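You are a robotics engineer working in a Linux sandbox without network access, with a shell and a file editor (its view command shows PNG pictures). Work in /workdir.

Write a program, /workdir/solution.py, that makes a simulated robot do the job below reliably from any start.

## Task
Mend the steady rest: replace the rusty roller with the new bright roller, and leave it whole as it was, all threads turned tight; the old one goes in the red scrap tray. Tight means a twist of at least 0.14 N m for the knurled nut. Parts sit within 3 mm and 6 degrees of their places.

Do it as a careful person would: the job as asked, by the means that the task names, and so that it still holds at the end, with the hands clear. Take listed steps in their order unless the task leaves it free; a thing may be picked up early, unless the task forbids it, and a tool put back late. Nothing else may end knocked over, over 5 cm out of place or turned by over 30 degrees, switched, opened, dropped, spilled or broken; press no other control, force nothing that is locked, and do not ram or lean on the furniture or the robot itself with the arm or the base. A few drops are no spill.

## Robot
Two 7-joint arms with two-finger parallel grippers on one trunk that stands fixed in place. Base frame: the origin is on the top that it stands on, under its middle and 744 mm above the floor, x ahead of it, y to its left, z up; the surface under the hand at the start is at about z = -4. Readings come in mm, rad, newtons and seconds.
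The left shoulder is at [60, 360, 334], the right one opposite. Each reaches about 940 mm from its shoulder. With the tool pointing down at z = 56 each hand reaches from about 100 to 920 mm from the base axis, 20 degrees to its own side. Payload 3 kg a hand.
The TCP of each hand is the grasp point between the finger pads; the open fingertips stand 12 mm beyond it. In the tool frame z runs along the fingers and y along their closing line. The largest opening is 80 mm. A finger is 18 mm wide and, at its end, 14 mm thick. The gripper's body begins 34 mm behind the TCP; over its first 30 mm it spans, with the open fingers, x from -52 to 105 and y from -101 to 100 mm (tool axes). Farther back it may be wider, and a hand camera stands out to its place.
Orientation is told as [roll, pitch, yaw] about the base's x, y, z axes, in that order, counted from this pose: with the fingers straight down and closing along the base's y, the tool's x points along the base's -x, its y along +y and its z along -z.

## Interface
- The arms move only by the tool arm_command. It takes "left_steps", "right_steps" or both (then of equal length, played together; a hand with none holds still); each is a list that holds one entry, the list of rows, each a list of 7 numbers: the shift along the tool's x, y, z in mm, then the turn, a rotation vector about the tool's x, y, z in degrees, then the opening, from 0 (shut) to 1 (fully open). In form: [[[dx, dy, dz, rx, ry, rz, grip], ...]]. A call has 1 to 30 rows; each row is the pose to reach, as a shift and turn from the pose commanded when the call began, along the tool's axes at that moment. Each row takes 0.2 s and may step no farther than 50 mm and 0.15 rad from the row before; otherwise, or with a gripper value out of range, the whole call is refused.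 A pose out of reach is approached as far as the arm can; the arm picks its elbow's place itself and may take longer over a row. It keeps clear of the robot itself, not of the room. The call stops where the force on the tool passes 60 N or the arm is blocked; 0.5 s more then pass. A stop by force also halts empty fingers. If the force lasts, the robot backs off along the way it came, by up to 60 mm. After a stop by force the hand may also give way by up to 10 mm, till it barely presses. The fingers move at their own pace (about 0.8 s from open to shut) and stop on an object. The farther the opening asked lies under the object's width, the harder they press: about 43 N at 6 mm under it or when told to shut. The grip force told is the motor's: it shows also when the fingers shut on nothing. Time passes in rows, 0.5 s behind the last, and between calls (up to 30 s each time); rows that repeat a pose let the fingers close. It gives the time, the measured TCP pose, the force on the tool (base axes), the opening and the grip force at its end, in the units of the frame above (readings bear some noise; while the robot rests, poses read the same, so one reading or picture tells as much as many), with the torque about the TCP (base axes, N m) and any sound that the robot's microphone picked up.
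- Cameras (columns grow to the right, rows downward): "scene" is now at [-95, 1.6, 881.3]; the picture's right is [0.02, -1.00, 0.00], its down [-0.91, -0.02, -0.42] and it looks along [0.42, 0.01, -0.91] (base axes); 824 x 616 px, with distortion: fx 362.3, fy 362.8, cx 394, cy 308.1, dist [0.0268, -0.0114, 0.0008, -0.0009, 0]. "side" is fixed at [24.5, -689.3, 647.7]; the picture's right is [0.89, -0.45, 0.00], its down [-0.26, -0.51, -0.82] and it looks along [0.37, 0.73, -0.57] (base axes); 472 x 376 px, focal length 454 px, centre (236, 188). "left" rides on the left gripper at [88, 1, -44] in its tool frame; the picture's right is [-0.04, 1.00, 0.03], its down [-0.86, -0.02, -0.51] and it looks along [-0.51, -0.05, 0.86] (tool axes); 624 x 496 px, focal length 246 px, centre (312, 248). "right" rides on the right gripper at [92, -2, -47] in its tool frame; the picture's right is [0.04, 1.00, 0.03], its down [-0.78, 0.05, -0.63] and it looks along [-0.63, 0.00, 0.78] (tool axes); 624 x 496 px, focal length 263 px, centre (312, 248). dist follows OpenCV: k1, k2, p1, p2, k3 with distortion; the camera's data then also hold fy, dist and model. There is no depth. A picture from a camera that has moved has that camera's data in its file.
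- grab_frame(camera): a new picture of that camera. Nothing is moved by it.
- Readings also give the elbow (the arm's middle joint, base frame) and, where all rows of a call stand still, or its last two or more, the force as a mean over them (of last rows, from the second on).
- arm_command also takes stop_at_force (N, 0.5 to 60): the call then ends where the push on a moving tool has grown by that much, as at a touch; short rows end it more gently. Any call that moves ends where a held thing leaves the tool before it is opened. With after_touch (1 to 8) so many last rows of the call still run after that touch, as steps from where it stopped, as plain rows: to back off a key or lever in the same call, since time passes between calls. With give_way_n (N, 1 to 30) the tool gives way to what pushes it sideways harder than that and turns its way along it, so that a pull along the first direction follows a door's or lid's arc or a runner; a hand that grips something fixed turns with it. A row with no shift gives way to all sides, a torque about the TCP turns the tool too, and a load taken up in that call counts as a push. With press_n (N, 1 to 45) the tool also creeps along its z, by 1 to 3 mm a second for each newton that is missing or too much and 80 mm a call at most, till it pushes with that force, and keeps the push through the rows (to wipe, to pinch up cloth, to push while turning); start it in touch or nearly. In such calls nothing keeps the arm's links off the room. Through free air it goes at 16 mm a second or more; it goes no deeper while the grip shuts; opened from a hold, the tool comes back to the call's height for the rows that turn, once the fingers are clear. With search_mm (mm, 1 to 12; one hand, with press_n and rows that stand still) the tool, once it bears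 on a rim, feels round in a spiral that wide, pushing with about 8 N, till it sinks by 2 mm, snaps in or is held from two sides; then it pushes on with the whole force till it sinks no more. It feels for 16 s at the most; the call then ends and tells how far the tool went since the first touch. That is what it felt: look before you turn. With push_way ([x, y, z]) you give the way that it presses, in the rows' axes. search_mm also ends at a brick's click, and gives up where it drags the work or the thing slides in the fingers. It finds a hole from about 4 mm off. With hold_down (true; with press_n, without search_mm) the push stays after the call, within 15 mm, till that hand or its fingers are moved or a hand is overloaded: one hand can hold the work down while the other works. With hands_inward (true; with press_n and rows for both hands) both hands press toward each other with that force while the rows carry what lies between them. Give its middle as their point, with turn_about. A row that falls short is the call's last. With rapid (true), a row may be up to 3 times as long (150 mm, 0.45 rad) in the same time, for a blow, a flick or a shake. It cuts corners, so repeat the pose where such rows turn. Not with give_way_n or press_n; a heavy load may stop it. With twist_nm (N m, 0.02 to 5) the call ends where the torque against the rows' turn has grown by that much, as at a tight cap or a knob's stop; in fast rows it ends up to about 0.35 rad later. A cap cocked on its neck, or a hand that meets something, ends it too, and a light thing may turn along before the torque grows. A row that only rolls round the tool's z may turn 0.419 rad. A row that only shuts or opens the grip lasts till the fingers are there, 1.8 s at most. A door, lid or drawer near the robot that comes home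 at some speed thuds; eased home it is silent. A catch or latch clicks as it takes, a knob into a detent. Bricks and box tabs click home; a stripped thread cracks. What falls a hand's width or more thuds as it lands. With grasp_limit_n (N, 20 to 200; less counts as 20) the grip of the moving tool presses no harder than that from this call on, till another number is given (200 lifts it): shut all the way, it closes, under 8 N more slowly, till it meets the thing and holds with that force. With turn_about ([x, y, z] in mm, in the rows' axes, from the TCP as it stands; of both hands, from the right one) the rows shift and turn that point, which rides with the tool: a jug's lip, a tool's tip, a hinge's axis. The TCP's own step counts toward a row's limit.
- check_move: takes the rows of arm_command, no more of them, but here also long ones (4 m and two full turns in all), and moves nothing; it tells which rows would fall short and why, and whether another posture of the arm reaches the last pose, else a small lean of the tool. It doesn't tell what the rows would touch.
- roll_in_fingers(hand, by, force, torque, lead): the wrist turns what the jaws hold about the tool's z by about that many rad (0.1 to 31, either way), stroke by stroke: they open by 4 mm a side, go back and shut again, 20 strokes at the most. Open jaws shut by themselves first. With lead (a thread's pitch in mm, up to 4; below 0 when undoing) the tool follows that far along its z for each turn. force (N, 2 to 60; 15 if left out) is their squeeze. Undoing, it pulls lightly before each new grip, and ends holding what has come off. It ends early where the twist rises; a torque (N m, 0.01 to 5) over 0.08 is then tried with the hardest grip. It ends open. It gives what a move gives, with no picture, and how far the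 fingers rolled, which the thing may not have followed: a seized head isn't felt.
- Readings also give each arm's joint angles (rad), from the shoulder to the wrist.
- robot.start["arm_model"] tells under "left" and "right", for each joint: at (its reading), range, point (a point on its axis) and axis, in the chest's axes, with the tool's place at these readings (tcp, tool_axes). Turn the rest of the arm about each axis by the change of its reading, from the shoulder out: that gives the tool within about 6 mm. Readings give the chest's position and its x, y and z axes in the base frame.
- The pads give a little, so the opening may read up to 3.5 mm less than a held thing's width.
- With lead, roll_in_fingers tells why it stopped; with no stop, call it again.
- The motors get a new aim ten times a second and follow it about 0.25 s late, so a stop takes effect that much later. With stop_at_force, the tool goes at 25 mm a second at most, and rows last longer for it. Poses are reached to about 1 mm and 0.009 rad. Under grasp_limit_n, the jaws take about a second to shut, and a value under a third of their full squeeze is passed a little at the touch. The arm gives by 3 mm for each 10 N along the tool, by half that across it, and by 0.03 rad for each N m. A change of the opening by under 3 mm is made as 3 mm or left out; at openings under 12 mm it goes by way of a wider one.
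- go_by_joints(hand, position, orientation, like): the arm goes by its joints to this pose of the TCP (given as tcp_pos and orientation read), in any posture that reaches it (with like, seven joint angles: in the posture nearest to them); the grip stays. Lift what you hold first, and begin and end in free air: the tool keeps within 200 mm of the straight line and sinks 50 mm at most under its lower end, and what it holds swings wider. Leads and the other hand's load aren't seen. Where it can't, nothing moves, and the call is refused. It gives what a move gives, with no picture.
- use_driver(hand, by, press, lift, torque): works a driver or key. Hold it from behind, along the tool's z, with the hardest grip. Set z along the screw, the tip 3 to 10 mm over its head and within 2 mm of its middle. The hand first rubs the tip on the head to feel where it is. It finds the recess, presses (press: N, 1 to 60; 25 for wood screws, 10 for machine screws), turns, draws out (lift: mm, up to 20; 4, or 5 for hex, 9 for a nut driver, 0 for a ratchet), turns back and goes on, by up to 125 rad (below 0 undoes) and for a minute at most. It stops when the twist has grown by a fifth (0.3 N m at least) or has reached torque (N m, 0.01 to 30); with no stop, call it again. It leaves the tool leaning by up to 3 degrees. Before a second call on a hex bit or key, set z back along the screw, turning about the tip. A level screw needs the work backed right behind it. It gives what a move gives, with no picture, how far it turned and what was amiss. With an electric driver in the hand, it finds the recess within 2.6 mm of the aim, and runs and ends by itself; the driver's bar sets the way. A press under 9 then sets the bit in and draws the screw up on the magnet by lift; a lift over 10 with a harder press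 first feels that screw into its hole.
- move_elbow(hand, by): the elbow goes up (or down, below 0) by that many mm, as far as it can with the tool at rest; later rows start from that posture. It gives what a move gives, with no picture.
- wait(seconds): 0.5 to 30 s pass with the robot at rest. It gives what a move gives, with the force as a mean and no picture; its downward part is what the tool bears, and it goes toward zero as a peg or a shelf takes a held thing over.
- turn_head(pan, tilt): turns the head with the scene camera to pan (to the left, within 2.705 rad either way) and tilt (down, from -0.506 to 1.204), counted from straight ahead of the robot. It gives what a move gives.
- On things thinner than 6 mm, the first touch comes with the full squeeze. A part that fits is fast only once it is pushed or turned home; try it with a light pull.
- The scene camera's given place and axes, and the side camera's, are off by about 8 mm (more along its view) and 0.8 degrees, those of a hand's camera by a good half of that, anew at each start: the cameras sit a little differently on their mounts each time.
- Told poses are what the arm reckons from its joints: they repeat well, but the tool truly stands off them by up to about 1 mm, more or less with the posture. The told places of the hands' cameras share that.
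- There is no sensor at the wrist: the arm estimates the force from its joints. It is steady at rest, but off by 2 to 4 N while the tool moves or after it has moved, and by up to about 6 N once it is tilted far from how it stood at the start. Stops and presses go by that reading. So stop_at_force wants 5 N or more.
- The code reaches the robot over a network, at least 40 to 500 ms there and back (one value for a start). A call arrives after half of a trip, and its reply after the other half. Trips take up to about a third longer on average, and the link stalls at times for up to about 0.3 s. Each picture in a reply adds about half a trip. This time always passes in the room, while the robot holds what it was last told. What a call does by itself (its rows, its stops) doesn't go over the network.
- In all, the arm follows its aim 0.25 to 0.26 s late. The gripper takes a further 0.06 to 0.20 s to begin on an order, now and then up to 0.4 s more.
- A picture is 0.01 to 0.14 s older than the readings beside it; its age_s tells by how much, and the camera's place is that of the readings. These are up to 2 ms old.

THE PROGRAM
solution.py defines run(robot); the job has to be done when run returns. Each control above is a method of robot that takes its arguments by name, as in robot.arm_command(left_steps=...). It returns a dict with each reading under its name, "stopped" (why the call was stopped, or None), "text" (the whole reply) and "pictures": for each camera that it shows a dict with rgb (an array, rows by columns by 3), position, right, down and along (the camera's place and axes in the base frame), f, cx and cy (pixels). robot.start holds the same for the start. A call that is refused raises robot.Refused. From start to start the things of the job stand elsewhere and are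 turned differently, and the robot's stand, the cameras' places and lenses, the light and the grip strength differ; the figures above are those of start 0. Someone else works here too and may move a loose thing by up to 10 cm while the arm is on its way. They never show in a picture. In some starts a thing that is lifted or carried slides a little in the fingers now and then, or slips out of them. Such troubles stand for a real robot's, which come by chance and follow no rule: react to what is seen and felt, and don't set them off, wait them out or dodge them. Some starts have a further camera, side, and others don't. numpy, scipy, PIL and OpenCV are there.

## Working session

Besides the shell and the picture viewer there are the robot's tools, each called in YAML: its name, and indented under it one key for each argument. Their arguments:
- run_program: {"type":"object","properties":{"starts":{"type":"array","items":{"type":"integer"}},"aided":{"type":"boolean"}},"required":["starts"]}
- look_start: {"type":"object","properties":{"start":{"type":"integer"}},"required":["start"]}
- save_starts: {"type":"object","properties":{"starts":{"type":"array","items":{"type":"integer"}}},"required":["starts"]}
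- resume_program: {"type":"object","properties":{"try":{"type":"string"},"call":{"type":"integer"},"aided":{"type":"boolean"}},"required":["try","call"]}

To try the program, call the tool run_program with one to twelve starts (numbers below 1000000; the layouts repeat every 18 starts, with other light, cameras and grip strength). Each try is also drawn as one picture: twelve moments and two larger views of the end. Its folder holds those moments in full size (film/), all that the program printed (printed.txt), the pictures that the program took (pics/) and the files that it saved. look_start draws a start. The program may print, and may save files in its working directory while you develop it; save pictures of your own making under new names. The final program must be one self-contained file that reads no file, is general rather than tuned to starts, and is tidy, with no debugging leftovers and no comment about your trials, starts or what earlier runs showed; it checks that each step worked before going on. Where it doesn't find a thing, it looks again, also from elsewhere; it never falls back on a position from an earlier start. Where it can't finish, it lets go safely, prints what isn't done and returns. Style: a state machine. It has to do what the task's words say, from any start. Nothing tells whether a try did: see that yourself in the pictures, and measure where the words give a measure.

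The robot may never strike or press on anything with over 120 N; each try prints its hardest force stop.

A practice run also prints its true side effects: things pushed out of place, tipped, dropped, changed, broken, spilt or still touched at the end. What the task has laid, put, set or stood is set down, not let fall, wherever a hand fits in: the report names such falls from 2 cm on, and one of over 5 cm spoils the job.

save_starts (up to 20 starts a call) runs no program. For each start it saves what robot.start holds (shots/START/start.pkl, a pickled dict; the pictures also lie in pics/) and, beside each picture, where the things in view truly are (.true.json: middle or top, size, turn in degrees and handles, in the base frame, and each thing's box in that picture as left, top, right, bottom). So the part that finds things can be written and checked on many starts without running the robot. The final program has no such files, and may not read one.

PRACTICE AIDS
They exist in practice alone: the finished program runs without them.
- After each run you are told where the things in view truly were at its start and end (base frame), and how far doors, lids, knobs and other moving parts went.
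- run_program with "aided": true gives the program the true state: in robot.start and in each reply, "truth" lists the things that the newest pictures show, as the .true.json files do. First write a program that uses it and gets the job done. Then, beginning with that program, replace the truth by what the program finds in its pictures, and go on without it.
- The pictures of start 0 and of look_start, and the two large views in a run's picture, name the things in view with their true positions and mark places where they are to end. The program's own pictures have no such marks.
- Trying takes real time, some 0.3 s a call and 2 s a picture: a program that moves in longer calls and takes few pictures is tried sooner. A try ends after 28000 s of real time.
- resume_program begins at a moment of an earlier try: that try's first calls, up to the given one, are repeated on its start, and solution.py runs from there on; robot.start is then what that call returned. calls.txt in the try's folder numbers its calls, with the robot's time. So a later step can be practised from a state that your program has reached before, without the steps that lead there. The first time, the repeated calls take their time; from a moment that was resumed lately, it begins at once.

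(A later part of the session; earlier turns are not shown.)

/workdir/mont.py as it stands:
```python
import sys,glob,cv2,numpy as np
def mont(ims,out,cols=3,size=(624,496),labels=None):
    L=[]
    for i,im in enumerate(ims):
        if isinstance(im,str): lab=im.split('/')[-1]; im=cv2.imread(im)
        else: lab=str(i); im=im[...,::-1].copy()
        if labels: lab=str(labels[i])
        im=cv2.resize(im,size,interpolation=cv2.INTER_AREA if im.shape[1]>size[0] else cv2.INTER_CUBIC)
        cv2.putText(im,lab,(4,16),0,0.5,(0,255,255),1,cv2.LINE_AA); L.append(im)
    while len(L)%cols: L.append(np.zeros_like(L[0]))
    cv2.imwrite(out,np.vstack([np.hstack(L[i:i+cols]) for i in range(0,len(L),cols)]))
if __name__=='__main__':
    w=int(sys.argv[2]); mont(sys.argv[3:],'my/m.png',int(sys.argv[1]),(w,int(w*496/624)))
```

run_program:
  starts: [45002,54013,63003,72004,81005,90008,108009,180011,270014,360016,540000,720001]

```text
start 45002: the program ran to its end; ended at 985 s after 334 calls; force stops 0; side effects: none; picture: runs/043_start45002/film.png
truly, at the start (base frame, mm): bright roller middle [207.0, 0.0, 39.0], turned -88.0 degrees; thrust collar middle [207.0, 0.0, 54.0], turned -88.0 degrees; bright roller middle [164.0, 143.0, 3.0], turned 95.0 degrees; thrust collar middle [284.0, -42.0, 54.0], turned -88.0 degrees; bright roller middle [281.0, 45.0, 39.0], turned -88.0 degrees; thrust collar middle [281.0, 45.0, 54.0], turned -88.0 degrees; knurled nut middle [207.0, 0.0, 67.0], turned -88.0 degrees; knurled nut middle [284.0, -42.0, 68.0], turned 100.0 degrees; knurled nut middle [281.0, 45.0, 67.0], turned -88.0 degrees; rusty roller middle [284.0, -42.0, 39.0], turned -88.0 degrees; red scrap tray top [218.0, -314.0, -2.0],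 turned -90.0 degrees; leaflet middle [563.0, 0.0, 126.0], turned -84.0 degrees; oilstone middle [571.0, -456.0, 4.0], turned -49.0 degrees; marker pen middle [505.0, 399.0, 2.0], turned -95.0 degrees; red scrap tray middle [218.0, -314.0, 9.0], turned -90.0 degrees; steady rest middle [254.0, 1.0, 32.0], turned -88.0 degrees
truly, at the end (base frame, mm): bright roller middle [207.0, 0.0, 39.0], turned -88.0 degrees; thrust collar middle [207.0, 0.0, 54.0], turned -88.0 degrees; bright roller middle [284.0, -42.0, 39.0], turned 72.0 degrees; thrust collar middle [283.0, -42.0, 54.0], turned -104.0 degrees; bright roller middle [281.0, 45.0, 39.0], turned -88.0 degrees; thrust collar middle [281.0, 45.0, 54.0], turned -88.0 degrees; knurled nut middle [207.0, 0.0, 67.0], turned -88.0 degrees; knurled nut middle [284.0, -42.0, 67.0], turned -20.0 degrees; knurled nut middle [281.0, 45.0, 67.0], turned -88.0 degrees; rusty roller middle [219.0, -314.0, 7.0], turned 166.0 degrees; red scrap tray top [218.0, -314.0, -2.0], turned -90.0 degrees
The nut bears a twist of 0.58 N m.
The nut bears a twist of 0.50 N m.
The nut bears a twist of 0.46 N m.
The steady rest is mended.

start 54013: the program ran to its end; ended at 979 s after 344 calls; force stops 0; side effects: none; picture: runs/043_start54013/film.png
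truly, at the start (base frame, mm): bright roller middle [297.0, 49.0, 45.0], turned -97.0 degrees; thrust collar middle [297.0, 49.0, 60.0], turned -97.0 degrees; bright roller middle [318.0, 342.0, 9.0], turned -114.0 degrees; thrust collar middle [365.0, -3.0, 60.0], turned -97.0 degrees; bright roller middle [376.0, 82.0, 45.0], turned -97.0 degrees; thrust collar middle [376.0, 82.0, 60.0], turned -97.0 degrees; knurled nut middle [297.0, 49.0, 72.0], turned -97.0 degrees; knurled nut middle [365.0, -3.0, 72.0], turned -97.0 degrees; knurled nut middle [376.0, 82.0, 72.0], turned -97.0 degrees; rusty roller middle [365.0, -3.0, 45.0], turned -97.0 degrees; red scrap tray top [267.0, -247.0, 4.0], turned -97.0 degrees; leaflet middle [621.0, 58.0, 138.0], turned -97.0 degrees; marker pen middle [725.0, 450.0, 9.0], turned -10.0 degrees; steady rest middle [343.0, 43.0, 38.0], turned -97.0 degrees; red scrap tray middle [267.0, -247.0, 15.0], turned -97.0 degrees
truly, at the end (base frame, mm): bright roller middle [296.0, 49.0, 45.0], turned -97.0 degrees; thrust collar middle [296.0, 49.0, 60.0], turned -97.0 degrees; bright roller middle [364.0, -3.0, 45.0], turned -160.0 degrees; thrust collar middle [365.0, -3.0, 60.0], turned -93.0 degrees; bright roller middle [375.0, 82.0, 45.0], turned -97.0 degrees; thrust collar middle [375.0, 82.0, 60.0], turned -97.0 degrees; knurled nut middle [296.0, 49.0, 72.0], turned -97.0 degrees; knurled nut middle [364.0, -3.0, 72.0], turned 167.0 degrees; knurled nut middle [375.0, 82.0, 72.0], turned -97.0 degrees; rusty roller middle [292.0, -233.0, 13.0], turned -148.0 degrees; red scrap tray top [267.0, -247.0, 4.0], turned -97.0 degrees; oilstone middle [527.0, -515.0, 11.0], turned 75.0 degrees
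FIT: the collar does not go onto the stud
The nut bears a twist of 0.43 N m.
The nut bears a twist of 0.44 N m.
The nut bears a twist of 0.50 N m.
The steady rest is mended.

start 63003: the program ran to its end; ended at 741 s after 283 calls; force stops 0; side effects: none; picture: runs/043_start63003/film.png
truly, at the start (base frame, mm): bright roller middle [231.0, 40.0, 39.0], turned -86.0 degrees; thrust collar middle [231.0, 40.0, 54.0], turned -86.0 degrees; bright roller middle [203.0, 204.0, 5.0], turned 119.0 degrees; thrust collar middle [306.0, 3.0, 54.0], turned -86.0 degrees; bright roller middle [301.0, 86.0, 39.0], turned -86.0 degrees; thrust collar middle [301.0, 86.0, 54.0], turned -86.0 degrees; knurled nut middle [231.0, 40.0, 66.0], turned -86.0 degrees; knurled nut middle [306.0, 3.0, 67.0], turned 36.0 degrees; knurled nut middle [301.0, 86.0, 66.0], turned -86.0 degrees; rusty roller middle [306.0, 3.0, 39.0], turned -86.0 degrees; red scrap tray top [240.0, -250.0, 0.0], turned -99.0 degrees; leaflet middle [548.0, 17.0, 132.0], turned -89.0 degrees; marker pen middle [594.0, 564.0, 4.0], turned -87.0 degrees; steady rest middle [276.0, 43.0, 33.0], turned -86.0 degrees; red scrap tray middle [240.0, -250.0, 11.0], turned -99.0 degrees
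truly, at the end (base frame, mm): bright roller middle [231.0, 40.0, 39.0], turned -86.0 degrees; thrust collar middle [231.0, 40.0, 54.0], turned -86.0 degrees; bright roller middle [306.0, 3.0, 39.0], turned 99.0 degrees; thrust collar middle [305.0, 3.0, 54.0], turned -86.0 degrees; bright roller middle [301.0, 86.0, 39.0], turned -86.0 degrees; thrust collar middle [301.0, 86.0, 54.0], turned -86.0 degrees; knurled nut middle [231.0, 40.0, 66.0], turned -86.0 degrees; knurled nut middle [306.0, 3.0, 66.0], turned 101.0 degrees; knurled nut middle [301.0, 86.0, 66.0], turned -86.0 degrees; rusty roller middle [241.0, -250.0, 9.0], turned -111.0 degrees; red scrap tray top [240.0, -250.0, 0.0], turned -99.0 degrees; marker pen middle [594.0, 564.0, 4.0], turned -87.0 degrees
The nut bears a twist of 0.53 N m.
The nut bears a twist of 0.57 N m.
The nut bears a twist of 0.71 N m.
The steady rest is mended.

start 72004: the program ran to its end; ended at 1058 s after 450 calls; force stops 0; side effects: none; picture: runs/043_start72004/film.png
truly, at the start (base frame, mm): bright roller middle [249.0, 33.0, 37.0], turned -90.0 degrees; thrust collar middle [249.0, 33.0, 52.0], turned -90.0 degrees; bright roller middle [246.0, 221.0, 3.0], turned -173.0 degrees; thrust collar middle [322.0, -9.0, 52.0], turned -90.0 degrees; bright roller middle [321.0, 75.0, 37.0], turned -90.0 degrees; thrust collar middle [321.0, 75.0, 52.0], turned -90.0 degrees; knurled nut middle [249.0, 33.0, 64.0], turned -90.0 degrees; knurled nut middle [322.0, -9.0, 64.0], turned 87.0 degrees; knurled nut middle [321.0, 75.0, 64.0], turned -90.0 degrees; rusty roller middle [322.0, -9.0, 37.0], turned -90.0 degrees; red scrap tray top [269.0, -287.0, -2.0], turned -90.0 degrees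; leaflet middle [555.0, 47.0, 130.0], turned -89.0 degrees; marker pen middle [507.0, 450.0, 3.0], turned -82.0 degrees; steady rest middle [294.0, 33.0, 31.0], turned -90.0 degrees; red scrap tray middle [269.0, -287.0, 9.0], turned -90.0 degrees
truly, at the end (base frame, mm): bright roller middle [249.0, 33.0, 37.0], turned -90.0 degrees; thrust collar middle [249.0, 33.0, 52.0], turned -90.0 degrees; bright roller middle [322.0, -8.0, 37.0], turned 165.0 degrees; thrust collar middle [322.0, -8.0, 52.0], turned -89.0 degrees; bright roller middle [321.0, 75.0, 37.0], turned -90.0 degrees; thrust collar middle [321.0, 75.0, 52.0], turned -90.0 degrees; knurled nut middle [249.0, 33.0, 64.0], turned -90.0 degrees; knurled nut middle [322.0, -9.0, 64.0], turned 71.0 degrees; knurled nut middle [321.0, 75.0, 64.0], turned -90.0 degrees; rusty roller middle [269.0, -286.0, 7.0], turned -125.0 degrees; red scrap tray top [269.0, -287.0, -2.0], turned -90.0 degrees; marker pen middle [507.0, 450.0, 3.0], turned -82.0 degrees
PICK_UP: the rusty roller has slipped out of the fingers
FIT: the new roller has slipped out of the fingers
The nut bears a twist of 0.23 N m.
The nut bears a twist of 0.28 N m.
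The nut bears a twist of 0.29 N m.
The steady rest is mended.

start 81005: the program ran to its end; ended at 966 s after 325 calls; force stops 0; side effects: none; picture: runs/043_start81005/film.png
truly, at the start (base frame, mm): bright roller middle [283.0, 55.0, 41.0], turned -86.0 degrees; thrust collar middle [283.0, 55.0, 56.0], turned -86.0 degrees; bright roller middle [307.0, 334.0, 5.0], turned -64.0 degrees; thrust collar middle [361.0, 17.0, 56.0], turned -86.0 degrees; bright roller middle [355.0, 104.0, 41.0], turned -86.0 degrees; thrust collar middle [355.0, 104.0, 56.0], turned -86.0 degrees; knurled nut middle [283.0, 55.0, 69.0], turned -86.0 degrees; knurled nut middle [361.0, 17.0, 69.0], turned -86.0 degrees; knurled nut middle [355.0, 104.0, 69.0], turned -86.0 degrees; rusty roller middle [361.0, 17.0, 41.0], turned -86.0 degrees; red scrap tray top [287.0, -189.0, -1.0], turned -85.0 degrees; leaflet middle [616.0, 17.0, 136.0], turned -93.0 degrees; steady rest middle [330.0, 58.0, 34.0], turned -86.0 degrees; red scrap tray middle [287.0, -189.0, 10.0], turned -85.0 degrees; marker pen middle [662.0, 561.0, 4.0], turned -114.0 degrees
truly, at the end (base frame, mm): bright roller middle [282.0, 55.0, 41.0], turned -86.0 degrees; thrust collar middle [282.0, 55.0, 56.0], turned -86.0 degrees; bright roller middle [360.0, 16.0, 41.0], turned -83.0 degrees; thrust collar middle [360.0, 16.0, 56.0], turned -28.0 degrees; bright roller middle [355.0, 103.0, 41.0], turned -86.0 degrees; thrust collar middle [355.0, 103.0, 56.0], turned -86.0 degrees; knurled nut middle [282.0, 55.0, 69.0], turned -86.0 degrees; knurled nut middle [360.0, 16.0, 69.0], turned 105.0 degrees; knurled nut middle [355.0, 103.0, 69.0], turned -86.0 degrees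; rusty roller middle [288.0, -188.0, 9.0], turned -103.0 degrees; red scrap tray top [287.0, -189.0, -1.0], turned -85.0 degrees
FIT: the collar has slipped out of the fingers
The nut bears a twist of 0.32 N m.
The nut bears a twist of 0.65 N m.
The nut bears a twist of 0.31 N m.
The steady rest is mended.

start 90008: the program ran to its end; ended at 969 s after 337 calls; force stops 0; side effects: none; picture: runs/043_start90008/film.png
truly, at the start (base frame, mm): bright roller middle [298.0, -60.0, 41.0], turned -82.0 degrees; thrust collar middle [298.0, -60.0, 55.0], turned -82.0 degrees; bright roller middle [242.0, 254.0, 9.0], turned -112.0 degrees; thrust collar middle [371.0, -89.0, 55.0], turned -82.0 degrees; bright roller middle [359.0, -11.0, 41.0], turned -82.0 degrees; thrust collar middle [359.0, -11.0, 55.0], turned -82.0 degrees; knurled nut middle [298.0, -60.0, 66.0], turned -82.0 degrees; knurled nut middle [371.0, -89.0, 66.0], turned -82.0 degrees; knurled nut middle [359.0, -11.0, 66.0], turned -82.0 degrees; rusty roller middle [371.0, -89.0, 41.0], turned -82.0 degrees; red scrap tray top [275.0, -334.0, 4.0], turned -97.0 degrees; leaflet middle [596.0, -71.0, 130.0], turned -90.0 degrees; marker pen middle [640.0, 379.0, 9.0], turned -13.0 degrees; oilstone middle [661.0, -539.0, 10.0], turned -118.0 degrees; steady rest middle [340.0, -54.0, 35.0], turned -82.0 degrees; red scrap tray middle [275.0, -334.0, 16.0], turned -97.0 degrees
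truly, at the end (base frame, mm): bright roller middle [297.0, -59.0, 41.0], turned -82.0 degrees; thrust collar middle [297.0, -59.0, 55.0], turned -82.0 degrees; bright roller middle [370.0, -88.0, 41.0], turned -144.0 degrees; thrust collar middle [370.0, -88.0, 55.0], turned -57.0 degrees; bright roller middle [358.0, -11.0, 41.0], turned -82.0 degrees; thrust collar middle [358.0, -11.0, 55.0], turned -82.0 degrees; knurled nut middle [297.0, -59.0, 66.0], turned -82.0 degrees; knurled nut middle [370.0, -88.0, 66.0], turned 120.0 degrees; knurled nut middle [359.0, -11.0, 66.0], turned -82.0 degrees; rusty roller middle [298.0, -332.0, 13.0], turned -132.0 degrees; red scrap tray top [275.0, -334.0, 4.0], turned -97.0 degrees; red scrap tray middle [275.0, -334.0, 16.0], turned -97.0 degrees
PICK_UP: the collar has moved
PICK_UP: the collar has moved
The nut bears a twist of 0.32 N m.
The nut bears a twist of 0.38 N m.
The nut bears a twist of 0.39 N m.
The steady rest is mended.

start 108009: the program ran to its end; ended at 930 s after 365 calls; force stops 0; side effects: none; picture: runs/043_start108009/film.png
truly, at the start (base frame, mm): bright roller middle [281.0, 35.0, 42.0], turned -92.0 degrees; thrust collar middle [281.0, 35.0, 57.0], turned -92.0 degrees; bright roller middle [325.0, 327.0, 6.0], turned 56.0 degrees; thrust collar middle [353.0, -9.0, 57.0], turned -92.0 degrees; bright roller middle [356.0, 76.0, 42.0], turned -92.0 degrees; thrust collar middle [356.0, 76.0, 57.0], turned -92.0 degrees; knurled nut middle [281.0, 35.0, 69.0], turned -92.0 degrees; knurled nut middle [353.0, -9.0, 69.0], turned -92.0 degrees; knurled nut middle [356.0, 76.0, 69.0], turned -92.0 degrees; rusty roller middle [353.0, -9.0, 42.0], turned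 -92.0 degrees; red scrap tray top [266.0, -247.0, 1.0], turned -80.0 degrees; leaflet middle [577.0, -5.0, 125.0], turned -94.0 degrees; marker pen middle [682.0, 525.0, 6.0], turned -103.0 degrees; oilstone middle [596.0, -465.0, 7.0], turned -57.0 degrees; red scrap tray middle [266.0, -247.0, 13.0], turned -80.0 degrees; steady rest middle [327.0, 34.0, 35.0], turned -92.0 degrees
truly, at the end (base frame, mm): bright roller middle [280.0, 36.0, 42.0], turned -92.0 degrees; thrust collar middle [280.0, 36.0, 57.0], turned -92.0 degrees; bright roller middle [353.0, -9.0, 42.0], turned 38.0 degrees; thrust collar middle [353.0, -9.0, 57.0], turned -92.0 degrees; bright roller middle [356.0, 76.0, 42.0], turned -92.0 degrees; thrust collar middle [356.0, 76.0, 57.0], turned -92.0 degrees; knurled nut middle [280.0, 36.0, 69.0], turned -92.0 degrees; knurled nut middle [353.0, -9.0, 69.0], turned 108.0 degrees; knurled nut middle [356.0, 76.0, 69.0], turned -92.0 degrees; rusty roller middle [290.0, -233.0, 11.0], turned -128.0 degrees; red scrap tray top [266.0, -247.0, 1.0], turned -80.0 degrees
PICK_UP: the rusty roller has slipped out of the fingers
FIT: the nut has slipped out of the fingers
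The nut bears a twist of 0.59 N m.
The nut bears a twist of 0.58 N m.
The nut bears a twist of 0.57 N m.
The steady rest is mended.

start 180011: the program ran to its end; ended at 917 s after 344 calls; force stops 0; side effects: none; picture: runs/043_start180011/film.png
truly, at the start (base frame, mm): bright roller middle [186.0, 72.0, 41.0], turned -82.0 degrees; thrust collar middle [186.0, 72.0, 56.0], turned -82.0 degrees; bright roller middle [310.0, 258.0, 6.0], turned 99.0 degrees; thrust collar middle [265.0, 41.0, 56.0], turned -82.0 degrees; bright roller middle [253.0, 125.0, 41.0], turned -82.0 degrees; thrust collar middle [253.0, 125.0, 56.0], turned -82.0 degrees; knurled nut middle [186.0, 72.0, 68.0], turned -82.0 degrees; knurled nut middle [265.0, 41.0, 70.0], turned -36.0 degrees; knurled nut middle [253.0, 125.0, 68.0], turned -82.0 degrees; rusty roller middle [265.0, 41.0, 41.0], turned -82.0 degrees; red scrap tray top [193.0, -190.0, 0.0], turned -89.0 degrees; leaflet middle [509.0, 140.0, 123.0], turned -92.0 degrees; steady rest middle [232.0, 79.0, 35.0], turned -82.0 degrees; red scrap tray middle [193.0, -190.0, 11.0], turned -89.0 degrees
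truly, at the end (base frame, mm): bright roller middle [186.0, 72.0, 41.0], turned -82.0 degrees; thrust collar middle [186.0, 72.0, 56.0], turned -82.0 degrees; bright roller middle [265.0, 41.0, 41.0], turned 124.0 degrees; thrust collar middle [265.0, 41.0, 56.0], turned -81.0 degrees; bright roller middle [253.0, 125.0, 41.0], turned -82.0 degrees; thrust collar middle [253.0, 125.0, 56.0], turned -82.0 degrees; knurled nut middle [186.0, 72.0, 68.0], turned -82.0 degrees; knurled nut middle [265.0, 41.0, 68.0], turned 85.0 degrees; knurled nut middle [253.0, 125.0, 68.0], turned -82.0 degrees; rusty roller middle [192.0, -190.0, 10.0], turned -107.0 degrees; red scrap tray top [193.0, -190.0, 0.0], turned -89.0 degrees; marker pen middle [486.0, 628.0, 6.0], turned -26.0 degrees
The nut bears a twist of 0.33 N m.
The nut bears a twist of 0.30 N m.
The nut bears a twist of 0.31 N m.
The steady rest is mended.

start 270014: the program ran to its end; ended at 849 s after 338 calls; force stops 0; side effects: none; picture: runs/043_start270014/film.png
truly, at the start (base frame, mm): bright roller middle [319.0, 49.0, 36.0], turned -88.0 degrees; thrust collar middle [319.0, 49.0, 50.0], turned -88.0 degrees; bright roller middle [203.0, 221.0, 0.0], turned -148.0 degrees; thrust collar middle [394.0, 9.0, 50.0], turned -88.0 degrees; bright roller middle [391.0, 94.0, 36.0], turned -88.0 degrees; thrust collar middle [391.0, 94.0, 50.0], turned -88.0 degrees; knurled nut middle [319.0, 49.0, 63.0], turned -88.0 degrees; knurled nut middle [394.0, 9.0, 63.0], turned 52.0 degrees; knurled nut middle [391.0, 94.0, 63.0], turned -88.0 degrees; rusty roller middle [394.0, 9.0, 36.0], turned -88.0 degrees; red scrap tray top [340.0, -264.0, -5.0], turned -86.0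 degrees; leaflet middle [651.0, -32.0, 114.0], turned -76.0 degrees; marker pen middle [648.0, 471.0, -1.0], turned -3.0 degrees; steady rest middle [365.0, 50.0, 29.0], turned -88.0 degrees; red scrap tray middle [340.0, -264.0, 7.0], turned -86.0 degrees
truly, at the end (base frame, mm): bright roller middle [319.0, 49.0, 36.0], turned -88.0 degrees; thrust collar middle [319.0, 49.0, 50.0], turned -88.0 degrees; bright roller middle [394.0, 9.0, 36.0], turned -176.0 degrees; thrust collar middle [394.0, 9.0, 50.0], turned -92.0 degrees; bright roller middle [391.0, 94.0, 36.0], turned -88.0 degrees; thrust collar middle [391.0, 94.0, 50.0], turned -88.0 degrees; knurled nut middle [319.0, 49.0, 63.0], turned -88.0 degrees; knurled nut middle [394.0, 9.0, 63.0], turned 146.0 degrees; knurled nut middle [391.0, 94.0, 63.0], turned -88.0 degrees; rusty roller middle [341.0, -264.0, 4.0], turned -117.0 degrees; red scrap tray top [340.0, -264.0, -5.0], turned -86.0 degrees
PICK_UP: the collar has slipped out of the fingers
The nut bears a twist of 0.39 N m.
The nut bears a twist of 0.46 N m.
The nut bears a twist of 0.34 N m.
The steady rest is mended.

start 360016: the program ran to its end; ended at 903 s after 313 calls; force stops 0; side effects: none; picture: runs/043_start360016/film.png
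truly, at the start (base frame, mm): bright roller middle [234.0, 13.0, 40.0], turned -85.0 degrees; thrust collar middle [234.0, 13.0, 55.0], turned -85.0 degrees; bright roller middle [191.0, 210.0, 5.0], turned 174.0 degrees; thrust collar middle [312.0, -24.0, 55.0], turned -85.0 degrees; bright roller middle [305.0, 61.0, 40.0], turned -85.0 degrees; thrust collar middle [305.0, 61.0, 55.0], turned -85.0 degrees; knurled nut middle [234.0, 13.0, 67.0], turned -85.0 degrees; knurled nut middle [312.0, -24.0, 70.0], turned -141.0 degrees; knurled nut middle [305.0, 61.0, 67.0], turned -85.0 degrees; rusty roller middle [312.0, -24.0, 40.0], turned -85.0 degrees; red scrap tray top [246.0, -253.0, -1.0], turned -83.0 degrees; leaflet middle [541.0, 145.0, 129.0], turned -92.0 degrees; steady rest middle [280.0, 16.0, 33.0], turned -85.0 degrees; red scrap tray middle [246.0, -253.0, 10.0], turned -83.0 degrees; marker pen middle [630.0, 502.0, 3.0], turned -65.0 degrees; oilstone middle [643.0, -470.0, 6.0], turned -116.0 degrees
truly, at the end (base frame, mm): bright roller middle [234.0, 13.0, 40.0], turned -86.0 degrees; thrust collar middle [234.0, 13.0, 55.0], turned -86.0 degrees; bright roller middle [311.0, -24.0, 40.0], turned 150.0 degrees; thrust collar middle [310.0, -24.0, 55.0], turned -86.0 degrees; bright roller middle [304.0, 61.0, 40.0], turned -86.0 degrees; thrust collar middle [304.0, 61.0, 55.0], turned -86.0 degrees; knurled nut middle [234.0, 13.0, 67.0], turned -86.0 degrees; knurled nut middle [311.0, -24.0, 67.0], turned -180.0 degrees; knurled nut middle [304.0, 61.0, 67.0], turned -86.0 degrees; rusty roller middle [254.0, -251.0, 9.0], turned -109.0 degrees; red scrap tray top [246.0, -253.0, -1.0], turned -83.0 degrees
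LAY_ASIDE: the nut has slipped out of the fingers
The nut bears a twist of 0.36 N m.
The nut bears a twist of 0.35 N m.
The nut bears a twist of 0.42 N m.
The steady rest is mended.

start 540000: the program ran to its end; ended at 991 s after 413 calls; force stops 0; side effects: none; picture: runs/043_start540000/film.png
truly, at the start (base frame, mm): bright roller middle [277.0, 40.0, 43.0], turned -87.0 degrees; thrust collar middle [277.0, 40.0, 58.0], turned -87.0 degrees; bright roller middle [481.0, 302.0, 6.0], turned -124.0 degrees; thrust collar middle [356.0, 1.0, 58.0], turned -87.0 degrees; bright roller middle [351.0, 88.0, 43.0], turned -87.0 degrees; thrust collar middle [351.0, 88.0, 58.0], turned -87.0 degrees; knurled nut middle [277.0, 40.0, 70.0], turned -87.0 degrees; knurled nut middle [356.0, 1.0, 71.0], turned -140.0 degrees; knurled nut middle [351.0, 88.0, 70.0], turned -87.0 degrees; rusty roller middle [356.0, 1.0, 43.0], turned -87.0 degrees; red scrap tray top [257.0, -222.0, 0.0], turned -71.0 degrees; leaflet middle [632.0, 194.0, 131.0], turned -91.0 degrees; oilstone middle [624.0, -400.0, 17.0], turned -53.0 degrees; steady rest middle [325.0, 43.0, 36.0], turned -87.0 degrees; marker pen middle [682.0, 497.0, 5.0], turned -18.0 degrees
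truly, at the end (base frame, mm): bright roller middle [277.0, 41.0, 43.0], turned -87.0 degrees; thrust collar middle [277.0, 41.0, 58.0], turned -87.0 degrees; bright roller middle [355.0, 1.0, 43.0], turned -167.0 degrees; thrust collar middle [355.0, 1.0, 58.0], turned -102.0 degrees; bright roller middle [350.0, 88.0, 43.0], turned -87.0 degrees; thrust collar middle [350.0, 88.0, 58.0], turned -87.0 degrees; knurled nut middle [277.0, 41.0, 70.0], turned -87.0 degrees; knurled nut middle [355.0, 1.0, 70.0], turned 32.0 degrees; knurled nut middle [350.0, 88.0, 70.0], turned -87.0 degrees; rusty roller middle [281.0, -206.0, 10.0], turned -118.0 degrees; red scrap tray top [257.0, -222.0, 0.0], turned -71.0 degrees
The nut bears a twist of 0.35 N m.
The nut bears a twist of 0.31 N m.
The nut bears a twist of 0.24 N m.
The steady rest is mended.

start 720001: the program ran to its end; ended at 659 s after 254 calls; force stops 0; side effects: none; picture: runs/043_start720001/film.png
truly, at the start (base frame, mm): bright roller middle [311.0, 64.0, 38.0], turned -101.0 degrees; thrust collar middle [311.0, 64.0, 51.0], turned -101.0 degrees; bright roller middle [323.0, 262.0, 6.0], turned 26.0 degrees; thrust collar middle [369.0, 13.0, 51.0], turned -101.0 degrees; bright roller middle [385.0, 89.0, 38.0], turned -101.0 degrees; thrust collar middle [385.0, 89.0, 51.0], turned -101.0 degrees; knurled nut middle [311.0, 64.0, 63.0], turned -101.0 degrees; knurled nut middle [369.0, 13.0, 63.0], turned 71.0 degrees; knurled nut middle [385.0, 89.0, 63.0], turned -101.0 degrees; rusty roller middle [369.0, 13.0, 38.0], turned -101.0 degrees; red scrap tray top [315.0, -237.0, 1.0], turned -101.0 degrees; leaflet middle [648.0, 104.0, 141.0], turned -95.0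 degrees; steady rest middle [352.0, 56.0, 32.0], turned -101.0 degrees; red scrap tray middle [315.0, -237.0, 11.0], turned -101.0 degrees
truly, at the end (base frame, mm): bright roller middle [311.0, 64.0, 38.0], turned -101.0 degrees; thrust collar middle [311.0, 64.0, 51.0], turned -101.0 degrees; bright roller middle [369.0, 13.0, 38.0], turned 25.0 degrees; thrust collar middle [369.0, 13.0, 51.0], turned -103.0 degrees; bright roller middle [385.0, 89.0, 38.0], turned -101.0 degrees; thrust collar middle [385.0, 89.0, 51.0], turned -101.0 degrees; knurled nut middle [311.0, 64.0, 63.0], turned -102.0 degrees; knurled nut middle [369.0, 13.0, 63.0], turned 110.0 degrees; knurled nut middle [385.0, 89.0, 63.0], turned -101.0 degrees; rusty roller middle [315.0, -237.0, 9.0], turned -141.0 degrees; red scrap tray top [315.0, -237.0, 1.0], turned -101.0 degrees
The nut bears a twist of 0.40 N m.
The nut bears a twist of 0.31 N m.
The nut bears a twist of 0.31 N m.
The steady rest is mended.
```

```bash
cd /workdir; cmp solution.py runs/043_start720001/solution.py && echo same; grep -nE "^(import|from) " solution.py; grep -nE "truth|pickle|[^_]open\(" solution.py; grep -c slipped runs/043_*/printed.txt | tr '\n' ' '; python3 - <<'E'
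import glob,cv2,numpy as np
from mont import mont
ims=[];lab=[]
for r in sorted(glob.glob('runs/043_*')):
    f=sorted(glob.glob(r+'/film/*.png'))[-1]; im=cv2.imread(f)[...,::-1]; h,w=im.shape[:2]
    ims.append(im[int(.34*h):int(.62*h),int(.34*w):int(.68*w)]); lab.append(r.split('start')[1])
mont(ims,'my/m.png',4,(380,236),lab)
E
```

```text
same
8:import itertools
9:from contextlib import suppress
10:from enum import Enum, auto
12:import cv2
13:import numpy as np
14:from scipy import ndimage
15:from scipy.optimize import least_squares
16:from scipy.spatial.transform import Rotation
runs/043_start108009/printed.txt:2 runs/043_start180011/printed.txt:0 runs/043_start270014/printed.txt:1 runs/043_start360016/printed.txt:1 runs/043_start45002/printed.txt:0 runs/043_start540000/printed.txt:0 runs/043_start54013/printed.txt:0 runs/043_start63003/printed.txt:0 runs/043_start720001/printed.txt:0 runs/043_start72004/printed.txt:2 runs/043_start81005/printed.txt:1 runs/043_start90008/printed.txt:0 
```

View /workdir/my/m.png

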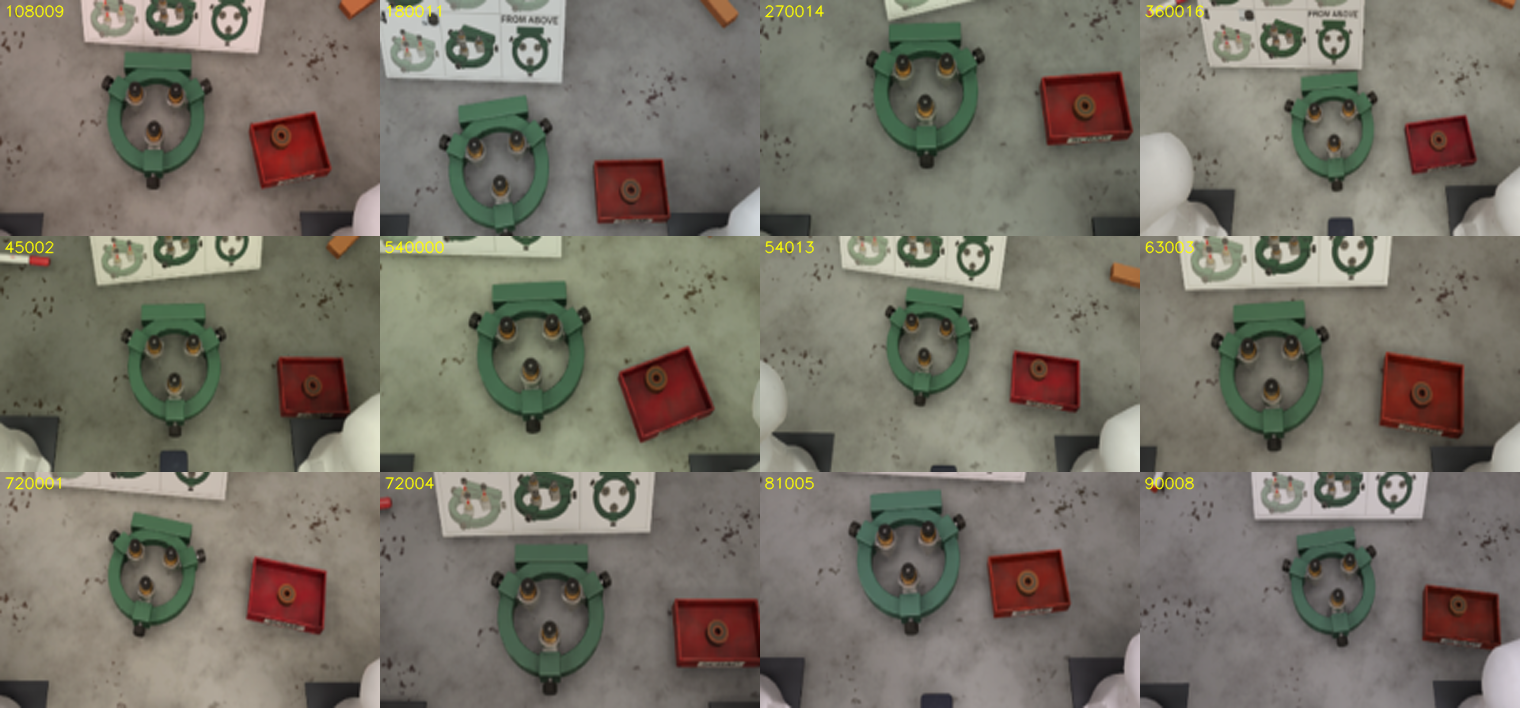

